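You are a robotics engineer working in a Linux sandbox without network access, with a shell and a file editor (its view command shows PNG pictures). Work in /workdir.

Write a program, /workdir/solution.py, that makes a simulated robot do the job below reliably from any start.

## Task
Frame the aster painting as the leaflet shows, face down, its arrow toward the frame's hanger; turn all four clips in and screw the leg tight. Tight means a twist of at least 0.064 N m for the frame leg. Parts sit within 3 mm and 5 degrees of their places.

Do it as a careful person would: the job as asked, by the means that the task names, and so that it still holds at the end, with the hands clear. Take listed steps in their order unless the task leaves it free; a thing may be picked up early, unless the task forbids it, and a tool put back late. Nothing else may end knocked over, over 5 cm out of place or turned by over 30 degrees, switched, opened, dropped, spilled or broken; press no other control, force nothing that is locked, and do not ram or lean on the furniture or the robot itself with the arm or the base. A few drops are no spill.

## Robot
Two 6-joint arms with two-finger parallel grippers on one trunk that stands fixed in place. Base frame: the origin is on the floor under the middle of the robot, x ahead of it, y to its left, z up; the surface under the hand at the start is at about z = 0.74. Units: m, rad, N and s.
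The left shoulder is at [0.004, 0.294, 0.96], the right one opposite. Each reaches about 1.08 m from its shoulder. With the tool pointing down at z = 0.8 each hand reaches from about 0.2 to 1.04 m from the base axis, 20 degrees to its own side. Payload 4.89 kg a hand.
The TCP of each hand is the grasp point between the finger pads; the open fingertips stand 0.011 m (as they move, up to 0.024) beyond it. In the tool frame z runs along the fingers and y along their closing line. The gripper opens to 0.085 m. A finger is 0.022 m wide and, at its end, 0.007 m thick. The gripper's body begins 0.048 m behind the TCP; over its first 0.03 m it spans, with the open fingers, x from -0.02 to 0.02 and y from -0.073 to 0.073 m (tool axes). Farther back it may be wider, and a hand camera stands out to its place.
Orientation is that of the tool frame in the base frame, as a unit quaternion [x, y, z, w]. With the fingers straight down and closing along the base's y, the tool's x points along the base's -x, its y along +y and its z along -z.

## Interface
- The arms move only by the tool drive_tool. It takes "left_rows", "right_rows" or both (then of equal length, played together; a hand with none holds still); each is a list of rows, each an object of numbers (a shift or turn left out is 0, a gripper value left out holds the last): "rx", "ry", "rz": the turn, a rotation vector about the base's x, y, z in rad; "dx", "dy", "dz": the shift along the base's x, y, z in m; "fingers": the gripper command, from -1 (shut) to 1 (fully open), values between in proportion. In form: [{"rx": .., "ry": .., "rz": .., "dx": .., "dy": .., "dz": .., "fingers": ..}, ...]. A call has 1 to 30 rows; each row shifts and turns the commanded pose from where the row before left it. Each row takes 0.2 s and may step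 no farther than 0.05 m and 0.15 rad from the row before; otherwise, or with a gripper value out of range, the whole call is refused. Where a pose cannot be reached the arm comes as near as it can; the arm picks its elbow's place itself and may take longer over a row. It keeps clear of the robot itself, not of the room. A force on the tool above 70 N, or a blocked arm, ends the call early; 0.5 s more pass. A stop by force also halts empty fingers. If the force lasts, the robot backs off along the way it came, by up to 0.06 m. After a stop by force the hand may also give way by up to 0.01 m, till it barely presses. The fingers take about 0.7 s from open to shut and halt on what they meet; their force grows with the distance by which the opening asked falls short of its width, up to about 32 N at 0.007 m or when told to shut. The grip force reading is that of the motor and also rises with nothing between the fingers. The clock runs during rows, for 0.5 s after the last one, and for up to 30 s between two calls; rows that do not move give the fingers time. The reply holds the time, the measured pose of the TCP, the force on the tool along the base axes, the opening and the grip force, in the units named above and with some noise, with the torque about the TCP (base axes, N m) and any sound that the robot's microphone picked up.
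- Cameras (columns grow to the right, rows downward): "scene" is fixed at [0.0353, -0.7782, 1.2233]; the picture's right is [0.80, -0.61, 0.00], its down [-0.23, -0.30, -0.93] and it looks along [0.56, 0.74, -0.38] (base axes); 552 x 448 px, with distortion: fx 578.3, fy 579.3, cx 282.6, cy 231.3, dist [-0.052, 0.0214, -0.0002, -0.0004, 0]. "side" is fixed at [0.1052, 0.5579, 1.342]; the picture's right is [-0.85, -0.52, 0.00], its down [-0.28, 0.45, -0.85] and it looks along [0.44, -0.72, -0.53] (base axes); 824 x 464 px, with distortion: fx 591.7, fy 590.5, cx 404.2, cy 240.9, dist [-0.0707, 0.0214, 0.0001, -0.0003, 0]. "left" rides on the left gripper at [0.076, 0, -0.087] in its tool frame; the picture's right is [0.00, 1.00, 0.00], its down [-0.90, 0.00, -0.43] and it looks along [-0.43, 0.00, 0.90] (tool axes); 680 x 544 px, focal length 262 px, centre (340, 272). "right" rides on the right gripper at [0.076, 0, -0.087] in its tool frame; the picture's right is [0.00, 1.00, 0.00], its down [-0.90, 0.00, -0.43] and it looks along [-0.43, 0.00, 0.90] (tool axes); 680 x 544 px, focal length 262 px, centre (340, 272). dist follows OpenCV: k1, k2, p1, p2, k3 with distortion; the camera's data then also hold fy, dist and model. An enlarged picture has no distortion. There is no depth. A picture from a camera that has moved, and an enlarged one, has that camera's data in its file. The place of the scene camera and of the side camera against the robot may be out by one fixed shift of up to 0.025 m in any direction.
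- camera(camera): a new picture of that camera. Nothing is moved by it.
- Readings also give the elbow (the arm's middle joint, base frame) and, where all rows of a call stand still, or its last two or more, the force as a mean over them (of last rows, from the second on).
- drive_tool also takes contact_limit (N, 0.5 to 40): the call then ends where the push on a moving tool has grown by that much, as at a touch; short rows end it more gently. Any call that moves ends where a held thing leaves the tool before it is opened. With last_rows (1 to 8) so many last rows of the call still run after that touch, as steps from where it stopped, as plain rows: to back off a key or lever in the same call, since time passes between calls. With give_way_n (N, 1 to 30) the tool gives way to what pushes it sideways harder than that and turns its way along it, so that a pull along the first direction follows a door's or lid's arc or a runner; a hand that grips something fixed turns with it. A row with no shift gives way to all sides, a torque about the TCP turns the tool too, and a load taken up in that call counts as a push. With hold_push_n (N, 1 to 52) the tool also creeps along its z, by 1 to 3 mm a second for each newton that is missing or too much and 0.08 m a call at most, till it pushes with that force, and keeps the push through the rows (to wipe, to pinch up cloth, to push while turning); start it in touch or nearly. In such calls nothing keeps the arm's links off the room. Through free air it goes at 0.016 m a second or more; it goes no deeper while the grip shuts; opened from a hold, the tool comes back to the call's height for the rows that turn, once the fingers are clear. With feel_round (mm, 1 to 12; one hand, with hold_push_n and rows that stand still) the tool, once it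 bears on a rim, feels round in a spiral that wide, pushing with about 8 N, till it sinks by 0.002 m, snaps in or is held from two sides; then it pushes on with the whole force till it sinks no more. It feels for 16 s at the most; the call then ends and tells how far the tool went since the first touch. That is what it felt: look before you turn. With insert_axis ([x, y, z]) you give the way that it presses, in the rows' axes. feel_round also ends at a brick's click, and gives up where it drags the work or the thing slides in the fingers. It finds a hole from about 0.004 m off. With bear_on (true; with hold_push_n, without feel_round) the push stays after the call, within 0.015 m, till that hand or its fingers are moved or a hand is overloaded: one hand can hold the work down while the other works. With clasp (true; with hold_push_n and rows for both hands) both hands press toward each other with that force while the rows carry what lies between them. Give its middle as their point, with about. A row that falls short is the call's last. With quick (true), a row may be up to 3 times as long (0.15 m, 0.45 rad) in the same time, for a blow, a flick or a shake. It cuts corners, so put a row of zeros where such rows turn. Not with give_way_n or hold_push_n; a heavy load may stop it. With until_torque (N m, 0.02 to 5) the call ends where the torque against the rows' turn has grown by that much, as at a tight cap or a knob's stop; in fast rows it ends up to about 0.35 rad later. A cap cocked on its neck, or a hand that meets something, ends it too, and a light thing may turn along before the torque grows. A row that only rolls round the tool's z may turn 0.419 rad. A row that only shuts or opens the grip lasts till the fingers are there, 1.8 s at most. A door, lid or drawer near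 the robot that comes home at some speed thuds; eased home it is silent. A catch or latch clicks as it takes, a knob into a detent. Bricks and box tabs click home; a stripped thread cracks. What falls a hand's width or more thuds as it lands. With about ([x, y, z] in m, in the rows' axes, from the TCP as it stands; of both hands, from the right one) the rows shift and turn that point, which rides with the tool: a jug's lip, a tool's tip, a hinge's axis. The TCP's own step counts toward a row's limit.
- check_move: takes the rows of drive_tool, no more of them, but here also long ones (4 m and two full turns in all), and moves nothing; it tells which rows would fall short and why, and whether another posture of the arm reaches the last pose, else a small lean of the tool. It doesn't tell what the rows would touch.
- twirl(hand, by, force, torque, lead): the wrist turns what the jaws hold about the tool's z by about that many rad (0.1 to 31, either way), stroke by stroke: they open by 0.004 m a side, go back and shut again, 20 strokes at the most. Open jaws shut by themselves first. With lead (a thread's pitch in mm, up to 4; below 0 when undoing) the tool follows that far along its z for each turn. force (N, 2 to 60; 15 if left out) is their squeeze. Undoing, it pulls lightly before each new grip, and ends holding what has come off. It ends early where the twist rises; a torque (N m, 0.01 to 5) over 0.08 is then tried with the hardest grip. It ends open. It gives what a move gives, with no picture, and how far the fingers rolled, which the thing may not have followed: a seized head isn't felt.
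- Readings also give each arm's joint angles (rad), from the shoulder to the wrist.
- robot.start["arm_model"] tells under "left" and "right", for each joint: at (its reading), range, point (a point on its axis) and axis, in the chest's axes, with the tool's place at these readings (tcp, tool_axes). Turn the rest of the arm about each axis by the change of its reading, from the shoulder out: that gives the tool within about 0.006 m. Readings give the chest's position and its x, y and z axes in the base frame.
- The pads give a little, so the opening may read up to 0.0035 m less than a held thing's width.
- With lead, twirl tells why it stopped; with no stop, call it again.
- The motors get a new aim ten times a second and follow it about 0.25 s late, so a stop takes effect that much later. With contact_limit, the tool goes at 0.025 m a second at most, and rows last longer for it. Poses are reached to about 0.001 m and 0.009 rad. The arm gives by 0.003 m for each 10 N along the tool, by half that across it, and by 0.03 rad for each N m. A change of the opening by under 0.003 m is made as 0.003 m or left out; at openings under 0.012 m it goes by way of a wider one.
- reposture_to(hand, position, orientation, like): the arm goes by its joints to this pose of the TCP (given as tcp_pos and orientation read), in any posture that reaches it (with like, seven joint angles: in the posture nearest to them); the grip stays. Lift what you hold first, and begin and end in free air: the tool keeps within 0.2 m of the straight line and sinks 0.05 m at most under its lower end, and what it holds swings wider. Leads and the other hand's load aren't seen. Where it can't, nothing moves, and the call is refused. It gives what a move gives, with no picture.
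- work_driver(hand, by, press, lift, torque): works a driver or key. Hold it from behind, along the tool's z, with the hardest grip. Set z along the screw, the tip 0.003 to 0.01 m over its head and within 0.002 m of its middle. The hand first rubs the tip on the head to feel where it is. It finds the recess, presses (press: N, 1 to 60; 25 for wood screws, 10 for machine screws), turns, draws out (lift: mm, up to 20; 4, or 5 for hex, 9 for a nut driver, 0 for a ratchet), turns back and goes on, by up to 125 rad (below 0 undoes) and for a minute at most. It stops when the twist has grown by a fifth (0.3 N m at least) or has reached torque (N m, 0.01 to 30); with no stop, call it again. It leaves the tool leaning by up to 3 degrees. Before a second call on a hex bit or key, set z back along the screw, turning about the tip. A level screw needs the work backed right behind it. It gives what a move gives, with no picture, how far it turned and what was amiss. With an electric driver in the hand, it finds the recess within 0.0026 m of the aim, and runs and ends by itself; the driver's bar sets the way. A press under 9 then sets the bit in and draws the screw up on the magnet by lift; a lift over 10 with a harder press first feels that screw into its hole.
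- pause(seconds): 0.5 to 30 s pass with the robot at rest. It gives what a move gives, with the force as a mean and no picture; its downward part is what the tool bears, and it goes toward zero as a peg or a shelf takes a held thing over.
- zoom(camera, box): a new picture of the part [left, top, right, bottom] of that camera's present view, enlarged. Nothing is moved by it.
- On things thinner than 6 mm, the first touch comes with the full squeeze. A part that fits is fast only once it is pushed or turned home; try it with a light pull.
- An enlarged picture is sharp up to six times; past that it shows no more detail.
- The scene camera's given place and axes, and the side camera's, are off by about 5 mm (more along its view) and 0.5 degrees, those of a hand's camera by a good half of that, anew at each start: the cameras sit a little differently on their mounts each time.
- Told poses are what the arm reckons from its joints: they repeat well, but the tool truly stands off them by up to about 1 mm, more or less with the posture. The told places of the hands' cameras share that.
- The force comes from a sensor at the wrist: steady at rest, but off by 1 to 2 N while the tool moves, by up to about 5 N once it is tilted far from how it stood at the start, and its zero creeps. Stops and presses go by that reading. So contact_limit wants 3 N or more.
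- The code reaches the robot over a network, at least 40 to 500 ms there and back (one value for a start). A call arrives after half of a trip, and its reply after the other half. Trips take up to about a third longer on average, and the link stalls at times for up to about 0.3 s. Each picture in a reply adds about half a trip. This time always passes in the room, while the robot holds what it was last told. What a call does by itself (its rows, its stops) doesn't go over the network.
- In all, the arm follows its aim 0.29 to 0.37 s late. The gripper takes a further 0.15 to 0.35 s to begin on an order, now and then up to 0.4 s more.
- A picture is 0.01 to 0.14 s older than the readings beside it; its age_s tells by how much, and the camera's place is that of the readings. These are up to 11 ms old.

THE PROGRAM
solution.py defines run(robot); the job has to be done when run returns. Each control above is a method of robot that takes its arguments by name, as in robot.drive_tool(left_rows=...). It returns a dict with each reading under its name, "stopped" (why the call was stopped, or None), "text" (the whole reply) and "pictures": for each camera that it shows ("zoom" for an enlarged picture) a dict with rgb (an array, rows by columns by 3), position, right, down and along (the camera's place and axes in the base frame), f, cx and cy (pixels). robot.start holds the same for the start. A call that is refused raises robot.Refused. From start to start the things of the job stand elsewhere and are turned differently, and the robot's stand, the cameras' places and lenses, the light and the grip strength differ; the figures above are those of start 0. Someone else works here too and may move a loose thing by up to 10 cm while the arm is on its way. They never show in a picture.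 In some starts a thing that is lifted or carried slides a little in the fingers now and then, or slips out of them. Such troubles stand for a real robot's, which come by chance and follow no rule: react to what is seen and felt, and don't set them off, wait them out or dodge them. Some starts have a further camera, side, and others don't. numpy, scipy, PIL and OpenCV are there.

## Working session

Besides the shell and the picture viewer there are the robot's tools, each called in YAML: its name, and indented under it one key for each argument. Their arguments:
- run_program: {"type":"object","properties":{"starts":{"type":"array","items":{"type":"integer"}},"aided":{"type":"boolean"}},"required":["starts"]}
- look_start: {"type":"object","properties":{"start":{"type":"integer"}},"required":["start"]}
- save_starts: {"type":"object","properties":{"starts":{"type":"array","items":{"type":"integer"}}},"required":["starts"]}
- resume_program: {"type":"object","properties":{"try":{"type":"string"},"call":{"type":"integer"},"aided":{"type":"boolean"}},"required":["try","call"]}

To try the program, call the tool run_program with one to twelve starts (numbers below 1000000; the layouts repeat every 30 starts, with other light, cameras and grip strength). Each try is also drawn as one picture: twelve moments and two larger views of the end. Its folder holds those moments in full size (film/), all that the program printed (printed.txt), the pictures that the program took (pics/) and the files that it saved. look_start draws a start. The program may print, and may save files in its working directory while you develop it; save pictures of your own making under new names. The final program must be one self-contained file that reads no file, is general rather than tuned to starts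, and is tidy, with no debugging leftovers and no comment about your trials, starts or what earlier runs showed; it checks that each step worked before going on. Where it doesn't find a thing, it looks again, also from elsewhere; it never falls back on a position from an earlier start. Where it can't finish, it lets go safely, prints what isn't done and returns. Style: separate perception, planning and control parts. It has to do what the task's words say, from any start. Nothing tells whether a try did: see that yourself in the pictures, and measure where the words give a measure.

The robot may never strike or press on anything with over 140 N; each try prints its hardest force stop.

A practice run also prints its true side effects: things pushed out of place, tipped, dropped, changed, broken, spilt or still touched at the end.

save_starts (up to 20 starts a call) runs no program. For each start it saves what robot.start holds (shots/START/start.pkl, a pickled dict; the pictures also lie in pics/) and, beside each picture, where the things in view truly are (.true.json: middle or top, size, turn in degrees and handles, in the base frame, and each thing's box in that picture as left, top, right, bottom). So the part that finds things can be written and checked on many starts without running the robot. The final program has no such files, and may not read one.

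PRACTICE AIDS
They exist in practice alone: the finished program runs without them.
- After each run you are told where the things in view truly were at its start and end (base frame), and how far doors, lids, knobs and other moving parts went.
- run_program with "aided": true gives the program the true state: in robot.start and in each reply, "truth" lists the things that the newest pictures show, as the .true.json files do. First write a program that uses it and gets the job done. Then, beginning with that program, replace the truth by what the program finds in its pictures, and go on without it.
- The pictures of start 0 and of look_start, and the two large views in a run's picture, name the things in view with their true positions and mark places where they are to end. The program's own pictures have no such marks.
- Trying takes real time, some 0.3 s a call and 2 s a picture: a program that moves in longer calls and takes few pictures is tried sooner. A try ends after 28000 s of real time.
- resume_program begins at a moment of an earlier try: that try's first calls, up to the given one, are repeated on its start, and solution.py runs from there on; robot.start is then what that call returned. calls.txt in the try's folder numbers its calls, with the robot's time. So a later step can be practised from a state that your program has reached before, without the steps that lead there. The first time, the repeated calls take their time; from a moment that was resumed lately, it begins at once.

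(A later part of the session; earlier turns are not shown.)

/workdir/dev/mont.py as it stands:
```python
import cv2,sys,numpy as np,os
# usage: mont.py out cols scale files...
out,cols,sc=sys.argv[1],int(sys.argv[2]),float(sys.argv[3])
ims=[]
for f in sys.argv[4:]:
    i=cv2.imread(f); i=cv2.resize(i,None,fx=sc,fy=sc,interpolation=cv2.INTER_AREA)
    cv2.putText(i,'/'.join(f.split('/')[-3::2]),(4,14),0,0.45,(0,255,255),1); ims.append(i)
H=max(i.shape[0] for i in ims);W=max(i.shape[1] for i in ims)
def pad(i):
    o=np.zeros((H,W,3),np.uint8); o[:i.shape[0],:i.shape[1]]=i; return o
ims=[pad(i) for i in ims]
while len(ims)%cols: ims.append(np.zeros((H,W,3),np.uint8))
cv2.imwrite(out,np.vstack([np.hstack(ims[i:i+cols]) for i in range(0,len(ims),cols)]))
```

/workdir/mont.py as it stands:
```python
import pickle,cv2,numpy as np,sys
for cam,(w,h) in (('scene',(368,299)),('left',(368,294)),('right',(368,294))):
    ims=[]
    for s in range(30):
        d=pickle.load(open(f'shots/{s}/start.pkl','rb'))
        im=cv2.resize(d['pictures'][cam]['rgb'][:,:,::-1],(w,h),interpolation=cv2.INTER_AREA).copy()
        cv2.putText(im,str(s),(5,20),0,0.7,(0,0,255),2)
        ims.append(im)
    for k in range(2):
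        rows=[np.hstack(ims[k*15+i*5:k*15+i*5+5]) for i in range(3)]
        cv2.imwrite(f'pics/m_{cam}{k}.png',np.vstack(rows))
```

View /workdir/pics/a.png

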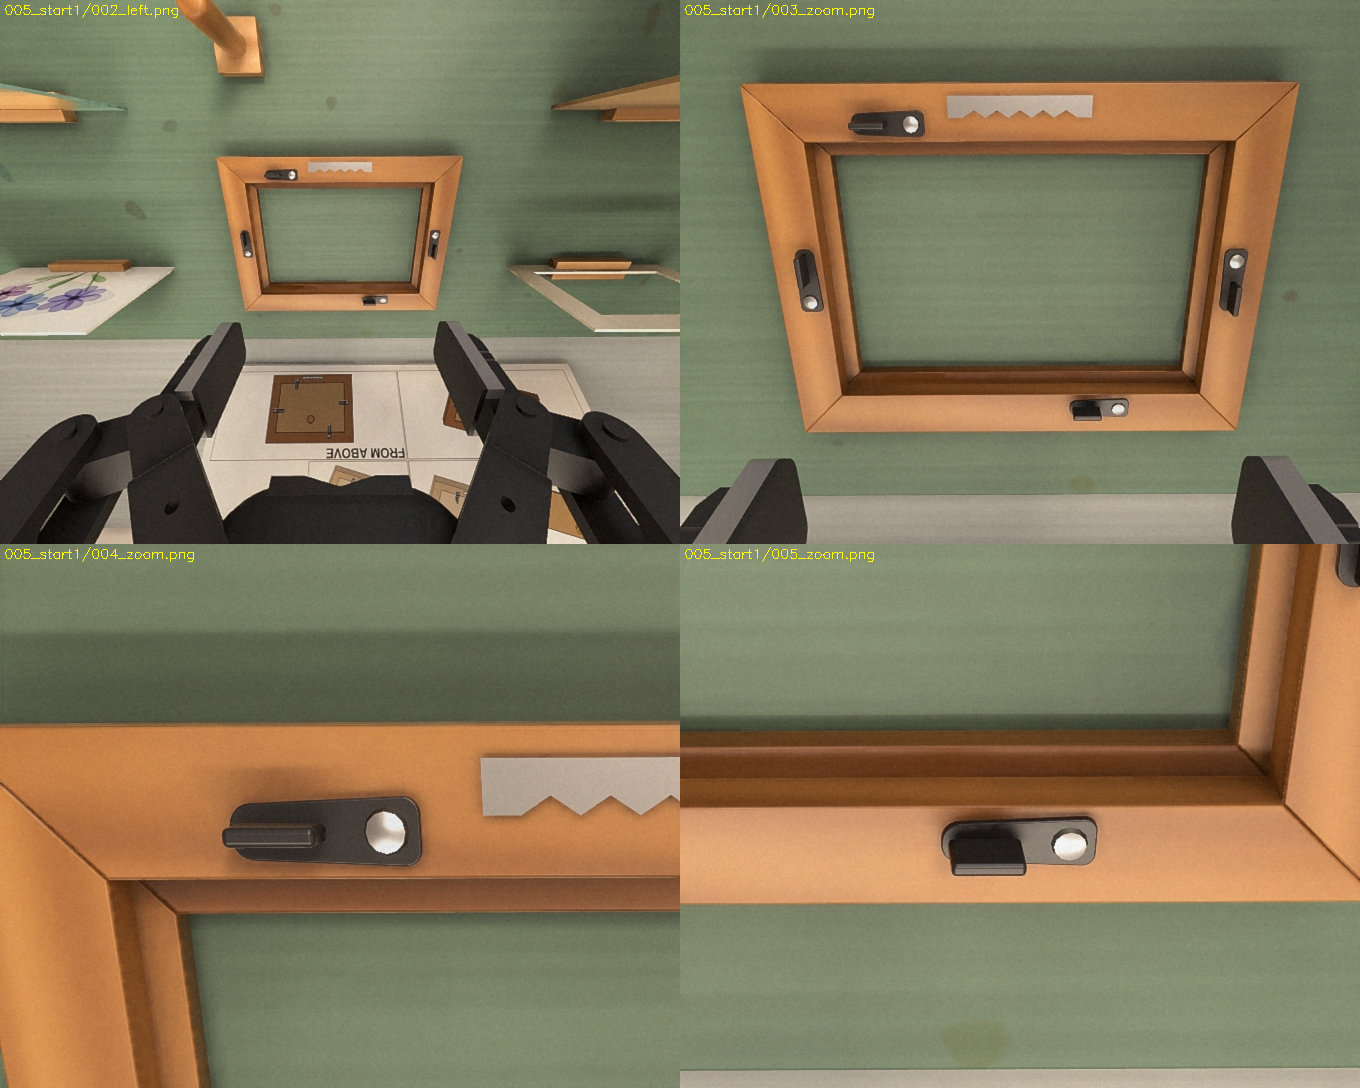

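View /workdir/pics/b.png

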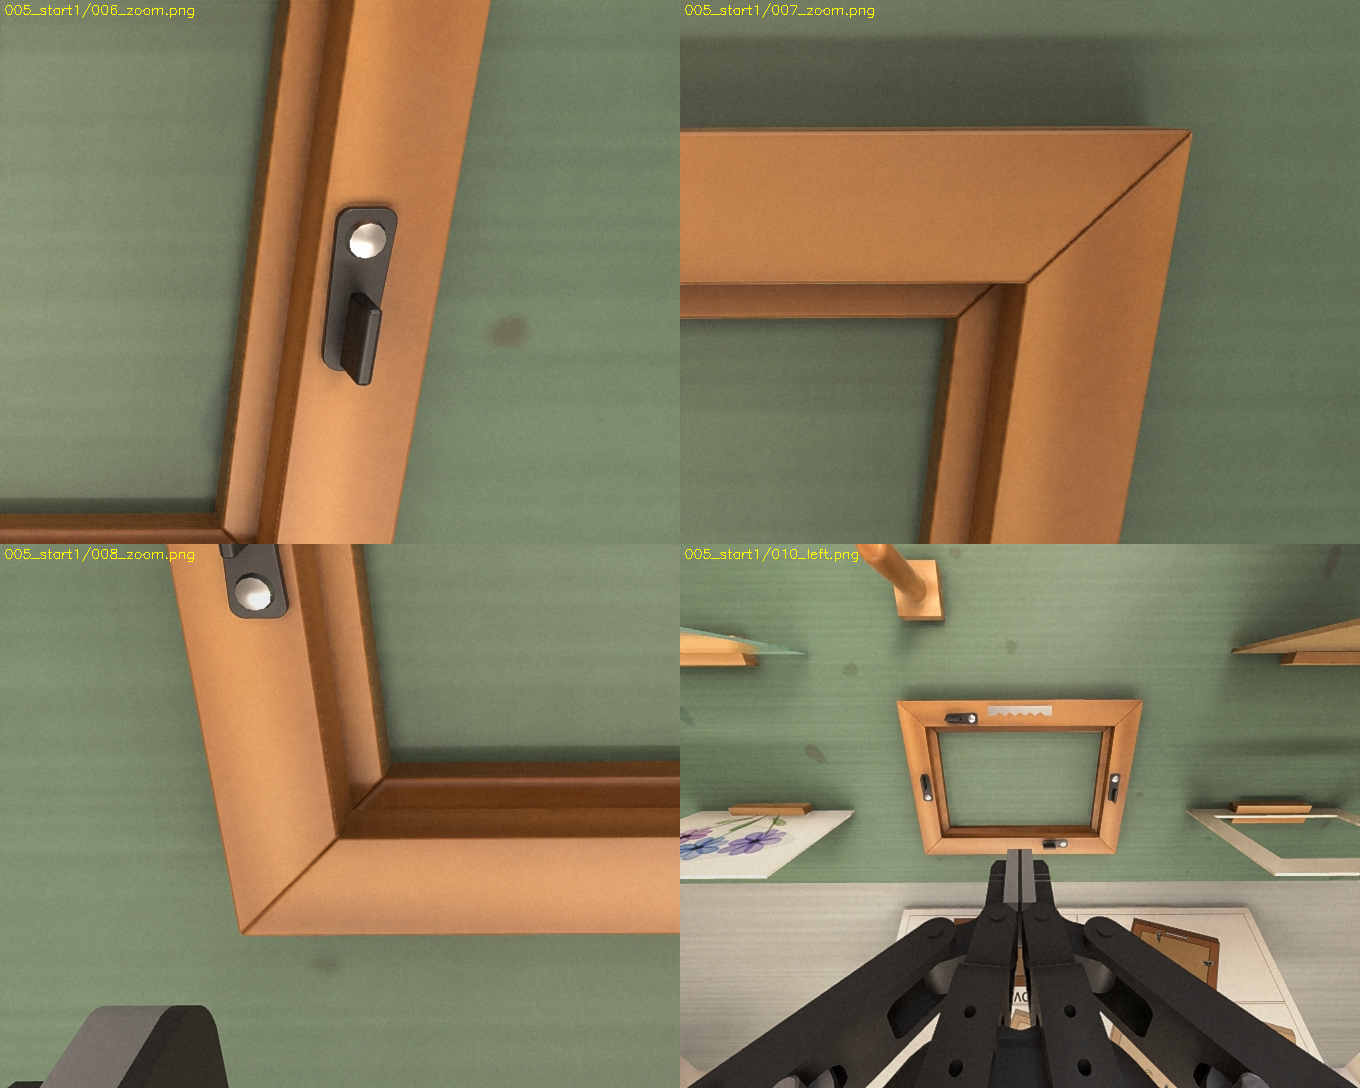

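```bash
cd /workdir; cat > dev/u.py <<'E'
import json,cv2,numpy as np
def load(f):
    f=f[:-4] if f.endswith('.png') else f
    d=json.load(open(f+'.json'))
    for k in ('position','right','down','along'): d[k]=np.array(d[k])
    d['rgb']=cv2.imread(f+'.png')[:,:,::-1].copy(); return d
def ray(p,u,v): return p['along']+(u-p['cx'])/p['f']*p['right']+(v-p['cy'])/p['f']*p['down']
def onz(p,u,v,z):
    d=ray(p,u,v); return p['position']+d*(z-p['position'][2])/d[2]
def proj(p,P):
    d=np.array(P)-p['position']; z=d@p['along']
    return np.stack([p['cx']+p['f']*(d@p['right'])/z,p['cy']+p['f']*(d@p['down'])/z],-1)
E
cd dev; python3 -c "
from u import *
np.set_printoptions(precision=1,suppress=True)
F=np.array([.45,-.035,0])
P='../runs/005_start1/pics/'
p=load(P+'007_zoom'); q=load(P+'008_zoom')
for z in (0.764,):
  print('outer',(onz(p,512,131,z)-F)*1e3,(onz(q,242,934-544,z)-F)*1e3)
  print('inner',(onz(p,346,283,z)-F)*1e3,(onz(q,340,838-544,z)-F)*1e3)
for z in (0.753,0.754,0.755,0.756):
  print(z,'ledge in',(onz(p,278,317,z)-F)*1e3,(onz(q,387,778-544,z)-F)*1e3, 'ledge out',(onz(q,355,809-544,z)-F)*1e3)
print((onz(q,391,763-544,0.748)-F)*1e3)
p=load(P+'004_zoom')
print('clip',[(onz(p,u,v-544,0.766)-F)*1e3 for u,v in ((385,833),(420,830),(231,833),(400,797),(400,866))])
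for z in (0.774,0.776,0.778):print('fin',z,[(onz(p,u,v-544,z)-F)*1e3 for u,v in ((223,835),(318,835),(270,823),(270,846))])
print('hanger',[(onz(p,u,v-544,0.765)-F)*1e3 for u,v in ((481,758),(483,815))])
p=load(P+'005_zoom')
for z in (0.774,0.776,0.778):print('fin',z,[(onz(p,u-680,v-544,z)-F)*1e3 for u,v in ((953,870),(1026,870))])
print((onz(p,1070-680,845-544,.767)-F)*1e3)
"
```

```text
outer [-70.  97. 764.] [ 75.5 -97.2 764. ]
inner [-50.6  77.9 764. ] [ 56.3 -77.8 764. ]
0.753 ledge in [-44.6  72.4 753. ] [ 50.9 -72.  753. ] ledge out [ 57.  -78.3 753. ]
0.754 ledge in [-44.7  72.1 754. ] [ 50.3 -71.7 754. ] ledge out [ 56.4 -77.9 754. ]
0.755 ledge in [-44.9  71.8 755. ] [ 49.8 -71.4 755. ] ledge out [ 55.9 -77.6 755. ]
0.756 ledge in [-45.   71.5 756. ] [ 49.3 -71.1 756. ] ledge out [ 55.3 -77.3 756. ]
[ 50.6 -72.5 748. ]
clip [array([-56.1, -39.3, 766. ]), array([-56.5, -34.5, 766. ]), array([-56.1, -60.3, 766. ]), array([-60.7, -36.9, 766. ]), array([-51.9, -37.6, 766. ])]
fin 0.774 [array([-56.6, -59.2, 774. ]), array([-56.6, -46.7, 774. ]), array([-58.1, -52.9, 774. ]), array([-55.2, -53.2, 774. ])]
fin 0.776 [array([-56.8, -58.7, 776. ]), array([-56.8, -46.3, 776. ]), array([-58.2, -52.4, 776. ]), array([-55.4, -52.7, 776. ])]
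fin 0.778 [array([-56.9, -58.1, 778. ]), array([-57. , -45.9, 778. ]), array([-58.4, -51.9, 778. ]), array([-55.6, -52.2, 778. ])]
hanger [array([-65.5, -25.8, 765. ]), array([-58.4, -25.9, 765. ])]
fin 0.774 [array([ 61.8,  23. , 774. ]), array([ 61.8,  34.9, 774. ])]
fin 0.776 [array([ 60.6,  22.8, 776. ]), array([ 60.5,  34.6, 776. ])]
fin 0.778 [array([ 59.3,  22.6, 778. ]), array([ 59.3,  34.2, 778. ])]
[ 61.4  43.1 767. ]
```

```bash
cd /workdir; cat > dev/base.py <<'E'
import numpy as np, pickle, time
from scipy.spatial.transform import Rotation as Rot
np.set_printoptions(precision=4,suppress=True,linewidth=200)
X,Y,Z=np.eye(3)
def tool(z,y):
    z=np.array(z,float);z/=np.linalg.norm(z);y=np.array(y,float);y-=z*(y@z);y/=np.linalg.norm(y)
    return np.column_stack([np.cross(y,z),y,z])
def rot(ax,deg): return Rot.from_rotvec(np.array(ax,float)*np.radians(deg)).as_matrix()
def yawdown(deg): return rot(Z,deg)@tool([0,0,-1],[0,1,0])
def fg(gap): return float(np.clip(2*gap/0.085-1,-1,1))
def tip(g): return 0.0237-(0.057-np.sqrt(0.057**2-max(g/2-0.005,0)**2))
class Arm:
    def __init__(s,robot,side,st):
        s.robot=robot;s.side=side;s.st=st; s.sync()
    def sync(s): s.cp,s.cR=s.p,s.R
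    @property
    def p(s): return np.array(s.st['r'][s.side+'_tcp_pos'],float)
    @property
    def R(s): return Rot.from_quat(s.st['r'][s.side+'_orientation']).as_matrix()
    def g(s,k): return s.st['r'][s.side+'_'+k]
    def rows(s,p,R=None,step=0.045,turn=0.14,fingers=None):
        R=s.cR if R is None else R
        d=np.array(p)-s.cp; w=Rot.from_matrix(R@s.cR.T).as_rotvec()
        n=int(max(1,np.ceil(np.linalg.norm(d)/step),np.ceil(np.linalg.norm(w)/turn)))
        row=dict(zip(('dx','dy','dz','rx','ry','rz'),map(float,np.r_[d,w]/n)))
        if fingers is not None: row['fingers']=fingers
        s.cp,s.cR=np.array(p,float),R
        return [dict(row) for _ in range(n)]
    def drive(s,rows,**k):
        for i in range(0,len(rows),30):
            r=s.robot.drive_tool(**{s.side+'_rows':rows[i:i+30]},**k); s.st['r']=r
            print(s.side,'t',r['time_s'],'p',s.p,'err',((s.p-s.cp)*1e3).round(1),'F',s.g('contact_force'),'M',s.g('moment'),'gap',s.g('finger_gap'),s.g('grasp_force'),'q',s.g('joint angles'),'stop',r['stopped'])
            ex=[l for l in r['text'].split('\n') if not l.startswith(('left_','right_','chest','time_s','left joints','right joints')) and l!=r['stopped']]
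            if ex: print('   TEXT',ex)
            if r['stopped']: s.sync(); break
        return r
    def go(s,p,R=None,step=0.045,turn=0.14,fingers=None,**k):
        return s.drive(s.rows(p,R,step,turn,fingers),**k)
    def by(s,d,**k): return s.go(s.cp+np.array(d),**k)
    def grip(s,f): return s.drive([{'fingers':f}])
def arms(robot):
    st={'r':robot.start}
    return Arm(robot,'left',st),Arm(robot,'right',st)
def proj(pic,P):
    d=np.array(P)-pic['position']; z=d@pic['along']
    return np.array([pic['cx']+pic['f']*(d@pic['right'])/z,pic['cy']+pic['f']*(d@pic['down'])/z])
def zoom_at(robot,cam,pic,P,half):
    u,v=proj(pic,P); H,W=pic['rgb'].shape[:2]
    hv=half*H/W
    u=np.clip(u,half,W-half); v=np.clip(v,hv,H-hv)
    return robot.zoom(camera=cam,box=[int(u-half),int(v-hv),int(u+half),int(v+hv)])
def truth(r): return {t['name']:t for t in r['truth']}
def show(r,*names):
    T=truth(r)
    for n in T:
        if any(m in n for m in names): print('   TRUTH',n,{k:v for k,v in T[n].items() if k in('centre','yaw','tilt','foot_top_z','now')})
E
cat > dev/e2.py <<'E'
def run(robot):
    L,R=arms(robot)
    T=truth(robot.start); sc=robot.start['pictures']['scene']
    F=np.array(T['picture frame']['centre']); F[2]=0
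    def snap(name,P=None):
        r=zoom_at(robot,'scene',sc,F+[0,0,0.8] if P is None else P,90); show(r,name); return r
    floor=0.755
    for name,A,t,sg in (('acrylic pane',R,0.002,1),('window mount',L,0.002,1),('aster painting',R,0.002,1),('frame backboard',L,0.003,-1)):
        print('=====',name)
        c=np.array(T[name]['centre'])
        if sg<0: c[0]+=0.004
        d=0.012
        Rg=yawdown(-90 if A is R else 90)
        top=c+[0,0,0.051]
        A.go(top+[0,0,0.15],Rg,fingers=fg(0.025))
        A.go(top+[0,0,tip(0)-d+0.03]); 
        A.go(top+[0,0,tip(0)-d],step=0.015); A.grip(-1)
        robot.camera(camera=A.side)
        A.by([0,0,0.02],step=0.01)
        A.by([0,0,0.04])
        r=robot.camera(camera=A.side); show(r,name)
        al=60
        Rl=rot(Y,-sg*(90-al))@Rg
        zt=Rl[:,2]
        reach=0.102+tip(0)-d
        up=np.array([sg*np.sin(np.radians(al)),0,np.cos(np.radians(al))])
        hinge=F+[sg*(0.0525-t*np.sin(np.radians(al))-0.0005),0,floor]   # lower-face corner
        E=hinge+up*t/2
        A.go(E-zt*reach+[-sg*0.005,0,0.05],Rl)
        A.go(E-zt*reach+[-sg*0.005,0,0.015])
        snap(name)
        A.go(E-zt*reach+[-sg*0.005,0,0.0008],step=0.005)
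        A.go(E-zt*reach+[0,0,0.0008],step=0.005)
        snap(name)
        gap=0.02
        A.grip(fg(gap))
        snap(name)
        def tcp_for(th,dd,push=0.0):
            th=np.radians(th)
            edge=F+[sg*(0.0525-t*np.sin(th)-0.102*np.cos(th)+push),0,floor+0.102*np.sin(th)]
            return edge+up*gap/2-zt*(tip(gap)-dd)
        rows=[]
        thend=np.degrees(np.arcsin((0.767+0.007*np.cos(np.radians(al))+d*np.sin(np.radians(al))-floor)/0.102))
        for th in np.linspace(54,thend,12): rows+=A.rows(tcp_for(th,d))
        A.drive(rows)
        snap(name)
        A.go(tcp_for(thend,d,0.002),step=0.001)
        snap(name)
        A.by([-sg*0.016,0,0],step=0.002)
        snap(name)
        A.by([0,0,0.1])
        A.go(F+[0,0.25*(1 if A is L else -1),1.0],yawdown(0))
        r=snap(name); show(r,'picture frame')
        F=np.array(truth(r)['picture frame']['centre']); F[2]=0
        floor+=t
E
cat dev/base.py dev/e2.py > solution.py
```

```text
(no output)
```

run_program:
  starts: [1]
  aided: true

```text
start 1: the program ran to its end; ended at 122 s after 100 calls; force stops 0; side effects: none; picture: runs/006_start1/film.png
truly, at the start (base frame, m): acrylic pane middle [0.345, -0.275, 0.799], turned -90.0 degrees; window mount middle [0.48, 0.205, 0.799], turned -90.0 degrees; aster painting middle [0.48, -0.275, 0.799], turned -90.0 degrees; frame backboard middle [0.341, 0.205, 0.799], turned -90.0 degrees; frame leg middle [0.31, -0.105, 0.788], turned -90.0 degrees; picture frame leaflet middle [0.709, 0.033, 0.873], turned -90.0 degrees; left turn clip middle [0.452, 0.048, 0.767], turned to 0.0 degrees (shut 0.0, open 90.0); far turn clip middle [0.508, -0.003, 0.767], turned to 0.0 degrees (shut 0.0, open 90.0); picture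 frame middle [0.45, -0.035, 0.757], turned -90.0 degrees; picture frame drawing board middle [0.42, -0.035, 0.75], turned -90.0 degrees; right turn clip middle [0.448, -0.118, 0.767], turned to 0.0 degrees (shut 0.0, open 90.0); near turn clip middle [0.392, -0.083, 0.767], turned to 0.0 degrees (shut 0.0, open 90.0)
truly, at the end (base frame, m): acrylic pane middle [0.451, -0.038, 0.761], turned -89.0 degrees; window mount middle [0.451, -0.037, 0.766], turned -90.0 degrees; aster painting middle [0.45, -0.037, 0.768], turned -90.0 degrees; frame backboard middle [0.449, -0.036, 0.774], turned -90.0 degrees; frame leg middle [0.31, -0.105, 0.788], turned -90.0 degrees; left turn clip middle [0.452, 0.048, 0.767], turned to 0.0 degrees (shut 0.0, open 90.0); right turn clip middle [0.448, -0.118, 0.767], turned to 0.0 degrees (shut 0.0, open 90.0); near turn clip middle [0.392, -0.084, 0.767], turned to 0.0 degrees (shut 0.0, open 90.0); far turn clip middle [0.508, -0.003, 0.767], turned to 0.0 degrees (shut 0.0, open 90.0); picture frame middle [0.45, -0.035, 0.757], turned -90.0 degrees; picture frame leaflet middle [0.709, 0.033, 0.873], turned -90.0 degrees; picture frame drawing board middle [0.42, -0.035, 0.75], turned -90.0 degrees
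truly, parts that move: left turn clip turns from 0 (shut) to 90 (open) degrees: 0 at the start, 0 to 0 on the way, 0 at the end; far turn clip turns from 0 (shut) to 90 (open) degrees: 0 at the start, 0 to 0 on the way, 0 at the end; right turn clip turns from 0 (shut) to 90 (open) degrees: 0 at the start, 0 to 0 on the way, 0 at the end; near turn clip turns from 0 (shut) to 90 (open) degrees: 0 at the start, 0 to 0 on the way, 0 at the end
 [2.3, 3.1, 7.9] M [-0.32, 0.24, 0.0] gap 0.0032 38.3 q [0.517, 0.623, 0.0, 1.442, 1.597, 1.314, 2.023] stop None
left t 107.4 p [ 0.4598 -0.0354  0.8653] err [ 2.7 -0.4  4.3] F [2.7, 2.3, 7.3] M [-0.28, 0.09, 0.04] gap 0.0032 37.8 q [0.522, 0.614, 0.0, 1.456, 1.607, 1.314, 2.03] stop None
   TRUTH frame backboard {'centre': [0.424, -0.036, 0.813], 'yaw': -89.0, 'tilt': 59, 'foot_top_z': [0.764, 0.861]}
left t 109.4 p [ 0.4597 -0.0354  0.8654] err [ 2.6 -0.4  4.4] F [0.2, 0.5, 0.6] M [-0.03, -0.04, 0.03] gap 0.0199 0.2 q [0.522, 0.614, 0.0, 1.456, 1.604, 1.314, 2.028] stop None
   TRUTH frame backboard {'centre': [0.427, -0.034, 0.809], 'yaw': -92.0, 'tilt': 55, 'foot_top_z': [0.759, 0.859]}
left t 112.8 p [ 0.4989 -0.0355  0.7982] err [ 2.7 -0.5  2.4] F [2.5, -0.7, 3.4] M [-0.16, 0.02, -0.02] gap 0.0228 8.4 q [0.496, 0.757, 0.0, 1.396, 1.686, 1.328, 2.004] stop None
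   TRUTH frame backboard {'centre': [0.448, -0.036, 0.776], 'yaw': -90.0, 'tilt': 9, 'foot_top_z': [0.759, 0.792]}
left t 114.4 p [ 0.4984 -0.0352  0.8   ] err [ 4.2 -0.2  4.2] F [5.9, 0.4, 8.9] M [-0.11, -0.13, -0.03] gap 0.0221 6.0 q [0.497, 0.75, 0.0, 1.401, 1.693, 1.332, 2.007] stop None
   TRUTH frame backboard {'centre': [0.448, -0.036, 0.776], 'yaw': -90.0, 'tilt': 11, 'foot_top_z': [0.758, 0.795]}
left t 116.6 p [ 0.5023 -0.0348  0.8055] err [-7.9  0.2  9.7] F [-8.2, 4.1, 22.6] M [0.08, 0.6, -0.12] gap 0.0221 9.8 q [0.49, 0.766, 0.0, 1.36, 1.634, 1.325, 1.995] stop stopped in row 7 (left hand): the held thing left the tool; the commanded pose is now the measured one
   TRUTH frame backboard {'centre': [0.447, -0.036, 0.779], 'yaw': -90.0, 'tilt': 14, 'foot_top_z': [0.758, 0.8]}
left t 118.2 p [ 0.5044 -0.0353  0.8979] err [ 2.1 -0.5 -7.6] F [0.0, 0.6, 0.4] M [-0.07, -0.01, 0.04] gap 0.0199 0.0 q [0.492, 0.656, 0.0, 1.29, 1.475, 1.332, 2.002] stop None
left t 121.3 p [0.4524 0.2139 0.9927] err [ 1.4 -1.1 -7.3] F [-0.4, 0.2, 0.2] M [-0.01, -0.05, 0.02] gap 0.0199 0.1 q [0.162, -0.101, 0.0, 2.061, 1.963, 1.546, 0.166] stop None
   TRUTH frame backboard {'centre': [0.449, -0.036, 0.774], 'yaw': -90.0, 'tilt': 2, 'foot_top_z': [0.766, 0.781]}
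   TRUTH picture frame {'centre': [0.45, -0.035, 0.757], 'yaw': -90.0, 'tilt': 0, 'foot_top_z': [0.748, 0.765]}
   TRUTH picture frame leaflet {'centre': [0.709, 0.033, 0.873], 'yaw': -90.0, 'tilt': 0, 'foot_top_z': [0.74, 1.005]}
   TRUTH picture frame drawing board {'centre': [0.42, -0.035, 0.75], 'yaw': -90.0, 'tilt': 0, 'foot_top_z': [0.74, 0.76]}
```

```bash
cd /workdir; sed -e 's/ M \[[^]]*\]//' runs/006_start1/printed.txt | cut -c1-230 | head -32; P=runs/006_start1/pics; ls $P/*.png | tr '\n' ' '; python3 dev/mont.py pics/a.png 3 1 $(ls $P/*zoom.png | head -7) $(ls $P/*right.png | sed -n 3p)
```

```text
===== acrylic pane
right t 3.2 p [ 0.3446 -0.2753  1.    ] err [-0.4 -0.3  0. ] F [0.6, 0.6, 0.1] gap 0.0248 0.1 q [0.035, -0.466, 0.0, 2.29, 1.827, 1.567, 1.606] stop None
right t 4.6 p [ 0.3446 -0.2754  0.8922] err [-0.4 -0.4  0.5] F [0.8, 0.6, 0.1] gap 0.0248 0.0 q [0.033, -0.305, 0.0, 2.506, 2.201, 1.567, 1.604] stop None
right t 5.8 p [ 0.3449 -0.2752  0.8619] err [-0.1 -0.2  0.2] F [0.3, 0.4, 0.4] gap 0.0248 0.0 q [0.033, -0.223, 0.0, 2.557, 2.335, 1.567, 1.604] stop None
right t 7.3 p [ 0.3448 -0.2752  0.8618] err [-0.2 -0.2  0.1] F [0.0, 0.5, 0.5] gap 0.0019 36.3 q [0.033, -0.223, 0.0, 2.557, 2.335, 1.567, 1.604] stop None
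right t 8.9 p [ 0.3447 -0.2752  0.8816] err [-0.3 -0.2 -0.1] F [0.4, 0.1, -0.2] gap 0.0019 36.5 q [0.033, -0.279, 0.0, 2.525, 2.248, 1.567, 1.604] stop None
right t 9.9 p [ 0.3448 -0.2752  0.9215] err [-0.2 -0.2 -0.2] F [0.1, 0.0, -0.2] gap 0.0019 36.3 q [0.037, -0.363, 0.0, 2.45, 2.087, 1.571, 1.607] stop None
   TRUTH acrylic pane {'centre': [0.345, -0.275, 0.859], 'yaw': -90.0, 'tilt': 90, 'foot_top_z': [0.808, 0.91]}
right t 12.1 p [ 0.4389 -0.0353  0.9036] err [-0.4 -0.3 -0.4] F [-0.5, -1.4, 0.8] gap 0.0019 36.4 q [0.688, 0.239, 0.0, 2.204, 2.861, 1.897, 2.192] stop None
right t 13.1 p [ 0.4389 -0.0349  0.8692] err [-0.4  0.1  0.2] F [-0.5, -1.6, 0.9] gap 0.0019 35.9 q [0.689, 0.321, 0.0, 2.231, 2.971, 1.899, 2.194] stop None
   TRUTH acrylic pane {'centre': [0.47, -0.035, 0.815], 'yaw': -90.0, 'tilt': 60, 'foot_top_z': [0.77, 0.86]}
right t 14.7 p [ 0.4384 -0.0343  0.8585] err [-0.9  0.7  3.7] F [-3.2, 0.6, 9.0] gap 0.0024 36.2 q [0.698, 0.353, 0.0, 2.232, 3.004, 1.916, 2.197] stop None
right t 15.8 p [ 0.4425 -0.034   0.8587] err [-1.8  1.   3.9] F [-5.5, 0.6, 10.5] gap 0.0019 36.2 q [0.689, 0.354, 0.0, 2.224, 2.995, 1.908, 2.185] stop None
   TRUTH acrylic pane {'centre': [0.474, -0.036, 0.805], 'yaw': -91.0, 'tilt': 59, 'foot_top_z': [0.757, 0.852]}
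right t 17.8 p [ 0.4423 -0.034   0.8585] err [-2.   1.   3.7] F [-0.7, -1.4, 0.7] gap 0.0199 0.0 q [0.691, 0.356, 0.0, 2.225, 2.998, 1.909, 2.182] stop None
   TRUTH acrylic pane {'centre': [0.471, -0.036, 0.801], 'yaw': -90.0, 'tilt': 55, 'foot_top_z': [0.754, 0.848]}
right t 21.2 p [ 0.4063 -0.0349  0.7962] err [0.  0.1 0.4] F [-1.0, -1.3, 1.1] gap 0.0199 0.0 q [0.737, 0.489, 0.0, 2.302, 3.19, 1.913, 2.243] stop None
   TRUTH acrylic pane {'centre': [0.452, -0.037, 0.772], 'yaw': -90.0, 'tilt': 14, 'foot_top_z': [0.754, 0.79]}
right t 22.8 p [ 0.4083 -0.0355  0.7958] err [ 0.  -0.5 -0. ] F [-1.3, -1.2, 0.9] gap 0.0199 0.8 q [0.733, 0.49, 0.0, 2.3, 3.192, 1.911, 2.238] stop None
   TRUTH acrylic pane {'centre': [0.453, -0.037, 0.773], 'yaw': -90.0, 'tilt': 15, 'foot_top_z': [0.754, 0.792]}
right t 25.6 p [ 0.392  -0.0349  0.7961] err [-0.3  0.1  0.3] F [-0.3, -1.3, 0.9] gap 0.0199 0.0 q [0.759, 0.48, 0.0, 2.323, 3.194, 1.923, 2.265] stop None
   TRUTH acrylic pane {'centre': [0.451, -0.038, 0.761], 'yaw': -90.0, 'tilt': 4, 'foot_top_z': [0.754, 0.768]}
right t 27.1 p [ 0.392  -0.0351  0.8957] err [-0.3 -0.1 -0.1] F [-0.5, -1.4, 0.4] gap 0.0199 0.1 q [0.759, 0.202, 0.0, 2.279, 2.878, 1.923, 2.264] stop None
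right t 30.3 p [ 0.449  -0.2841  1.    ] err [-1.   0.9  0. ] F [-0.2, 0.6, 0.1] gap 0.0199 0.0 q [0.003, -0.185, 0.0, 2.108, 1.923, 1.569, 0.002] stop None
   TRUTH acrylic pane {'centre': [0.451, -0.038, 0.761], 'yaw': -90.0, 'tilt': 4, 'foot_top_z': [0.754, 0.768]}
   TRUTH picture frame leaflet {'centre': [0.709, 0.033, 0.873], 'yaw': -90.0, 'tilt': 0, 'foot_top_z': [0.74, 1.005]}
   TRUTH picture frame {'centre': [0.45, -0.035, 0.757], 'yaw': -90.0, 'tilt': 0, 'foot_top_z': [0.748, 0.765]}
   TRUTH picture frame drawing board {'centre': [0.42, -0.035, 0.75], 'yaw': -90.0, 'tilt': 0, 'foot_top_z': [0.74, 0.76]}
===== window mount
left t 33.7 p [0.4803 0.2047 1.0007] err [ 0.3 -0.3  0.7] F [-0.1, 0.3, 0.9] gap 0.0248 0.0 q [0.185, -0.03, 0.0, 1.97, 1.941, 1.567, 1.752] stop None
left t 35.1 p [0.4806 0.2048 0.8929] err [ 0.6 -0.2  1.2] F [-0.4, 0.7, 0.6] gap 0.0248 0.1 q [0.185, 0.115, 0.0, 2.138, 2.251, 1.569, 1.752] stop None
left t 36.3 p [0.4806 0.2046 0.8625] err [ 0.6 -0.4  0.8] F [0.1, 1.2, 0.7] gap 0.0248 0.1 q [0.185, 0.171, 0.0, 2.173, 2.344, 1.569, 1.752] stop None
runs/006_start1/pics/000_left.png runs/006_start1/pics/000_right.png runs/006_start1/pics/000_scene.png runs/006_start1/pics/000_side.png runs/006_start1/pics/006_right.png runs/006_start1/pics/009_right.png runs/006_start1/pics/013_zoom.png runs/006_start1/pics/016_zoom.png runs/006_start1/pics/019_zoom.png runs/006_start1/pics/021_zoom.png runs/006_start1/pics/023_zoom.png runs/006_start1/pics/026_zoom.png runs/006_start1/pics/030_zoom.png runs/006_start1/pics/036_left.png runs/006_start1/pics/039_left.png runs/006_start1/pics/043_zoom.png runs/006_start1/pics/046_zoom.png runs/006_start1/pics/049_zoom.png runs/006_start1/pics/051_zoom.png runs/006_start1/pics/053_zoom.png runs/006_start1/pics/056_zoom.png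 runs/006_start1/pics/060_zoom.png runs/006_start1/pics/066_right.png runs/006_start1/pics/069_right.png runs/006_start1/pics/073_zoom.png runs/006_start1/pics/076_zoom.png runs/006_start1/pics/079_zoom.png runs/006_start1/pics/081_zoom.png runs/006_start1/pics/083_zoom.png runs/006_start1/pics/086_zoom.png runs/006_start1/pics/090_zoom.png runs/006_start1/pics/096_left.png runs/006_start1/pics/099_left.png runs/006_start1/pics/103_zoom.png runs/006_start1/pics/106_zoom.png runs/006_start1/pics/109_zoom.png runs/006_start1/pics/111_zoom.png runs/006_start1/pics/113_zoom.png runs/006_start1/pics/116_zoom.png runs/006_start1/pics/119_zoom.png 
```

View /workdir/pics/a.png

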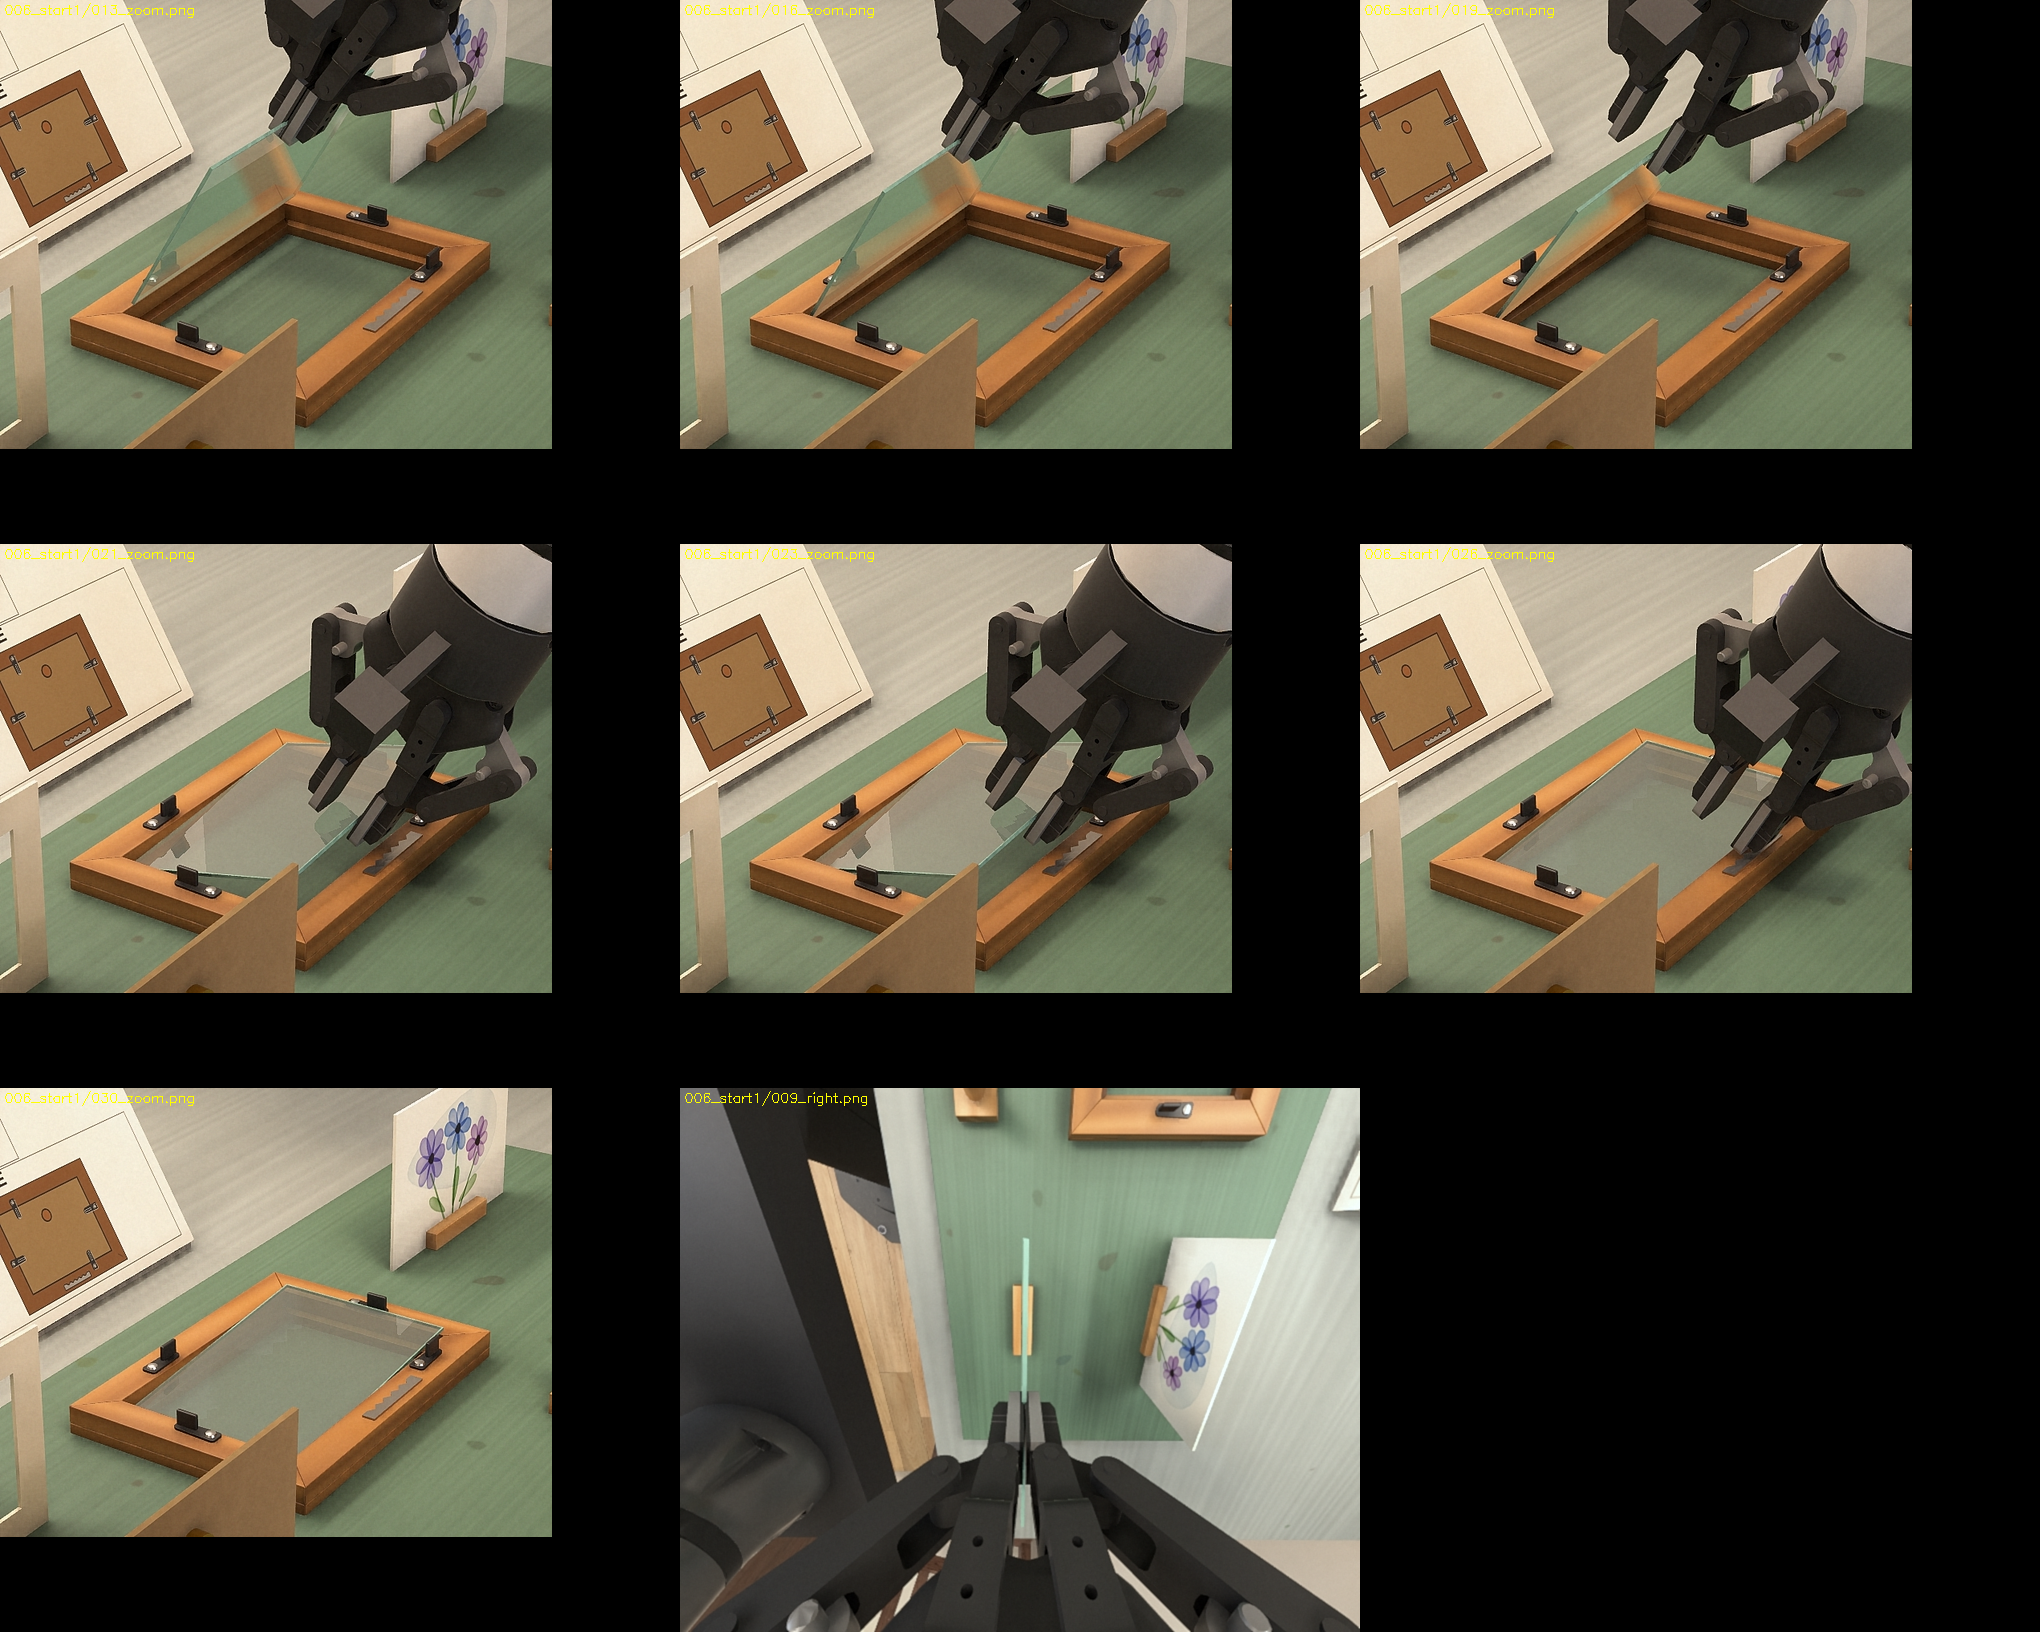

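```bash
cd /workdir; cat > dev/e3.py <<'E'
def run(robot):
    L,R=arms(robot)
    T=truth(robot.start); sc=robot.start['pictures']['scene']
    F=np.array(T['picture frame']['centre']); F[2]=0
    def snap(name,P=None):
        r=zoom_at(robot,'scene',sc,F+[0,0,0.8] if P is None else P,90); show(r,name); return r
    floor=0.755
    for name,A,t,sg in (('acrylic pane',R,0.002,1),('window mount',L,0.002,1),('aster painting',R,0.002,1),('frame backboard',L,0.003,-1)):
        print('=====',name)
        c=np.array(T[name]['centre'])
        if sg<0: c[0]+=0.004
        d=0.012
        Rg=yawdown(-90 if A is R else 90)
        top=c+[0,0,0.051]
        A.go(top+[0,0,0.15],Rg,fingers=fg(0.025))
        A.go(top+[0,0,tip(0)-d+0.03]); 
        A.go(top+[0,0,tip(0)-d],step=0.015); A.grip(-1)
        A.by([0,0,0.02],step=0.01)
        A.by([0,0,0.04])
        reach=0.102+tip(0)-d
        Ry=rot(Z,15)@Rg
        A.go(F+[0,0,0.79+reach],Ry)
        A.go(F+[0,0,floor+0.001+reach],step=0.01,contact_limit=3)
        A.go(A.cp,Rg,turn=0.04)
        r=robot.camera(camera=A.side); show(r,name); pic=r['pictures'][A.side]
        s=1 if A is R else -1
        zoom_at(robot,A.side,pic,F+[0,s*0.076,0.76],57)
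        A.by([0,0.003,0],step=0.001)
        zoom_at(robot,A.side,pic,F+[0,s*0.076,0.76],57)
        A.by([0,-0.001,0],step=0.001)
        F[1]+=0.002
        r=zoom_at(robot,A.side,pic,F+[0,s*0.076,0.76],57); show(r,name,'picture frame')
        al=60
        Rl=rot(Y,-sg*(90-al))@Rg
        zt=Rl[:,2]
        up=np.array([sg*np.sin(np.radians(al)),0,np.cos(np.radians(al))])
        hinge=F+[sg*(0.052-t*np.sin(np.radians(al))-0.0005),0,floor]   # lower-face corner
        E=hinge+up*t/2
        rows=[];p0=A.cp+Rg[:,2]*reach
        for k in np.linspace(0,1,11)[1:]:
            Rk=rot(Y,-sg*(90-al)*k)@Rg
            rows+=A.rows(p0*(1-k)+k*(E+[0,0,0.0008])-Rk[:,2]*reach,Rk)
        A.drive(rows)
        r=robot.camera(camera=A.side); show(r,name); pic=r['pictures'][A.side]
        zoom_at(robot,A.side,pic,F+[sg*0.05,s*0.076,0.76],57)
        gap=0.02
        A.grip(fg(gap))
        def tcp_for(th,dd,push=0.0):
            th=np.radians(th)
            edge=F+[sg*(0.052-t*np.sin(th)-0.102*np.cos(th)+push),0,floor+0.102*np.sin(th)]
            return edge+up*gap/2-zt*(tip(gap)-dd)
        rows=[]
        thend=np.degrees(np.arcsin((0.767+0.007*np.cos(np.radians(al))+d*np.sin(np.radians(al))-floor)/0.102))
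        for th in np.linspace(54,thend,12): rows+=A.rows(tcp_for(th,d))
        A.drive(rows)
        A.go(tcp_for(thend,d,0.002),step=0.001)
        snap(name)
        A.by([-sg*0.016,0,0],step=0.002)
        A.by([0,0,0.1])
        A.go(F+[0,0,0.9],yawdown(0))
        pic=robot.camera(camera=A.side)['pictures'][A.side]
        r=zoom_at(robot,A.side,pic,F+[0,0,0.76],140); show(r,name,'picture frame')
        A.go(F+[0,0.25*(1 if A is L else -1),1.0],yawdown(0))
        F=np.array(truth(r)['picture frame']['centre']); F[2]=0
        floor+=t
E
cat dev/base.py dev/e3.py > solution.py
```

```text
(no output)
```

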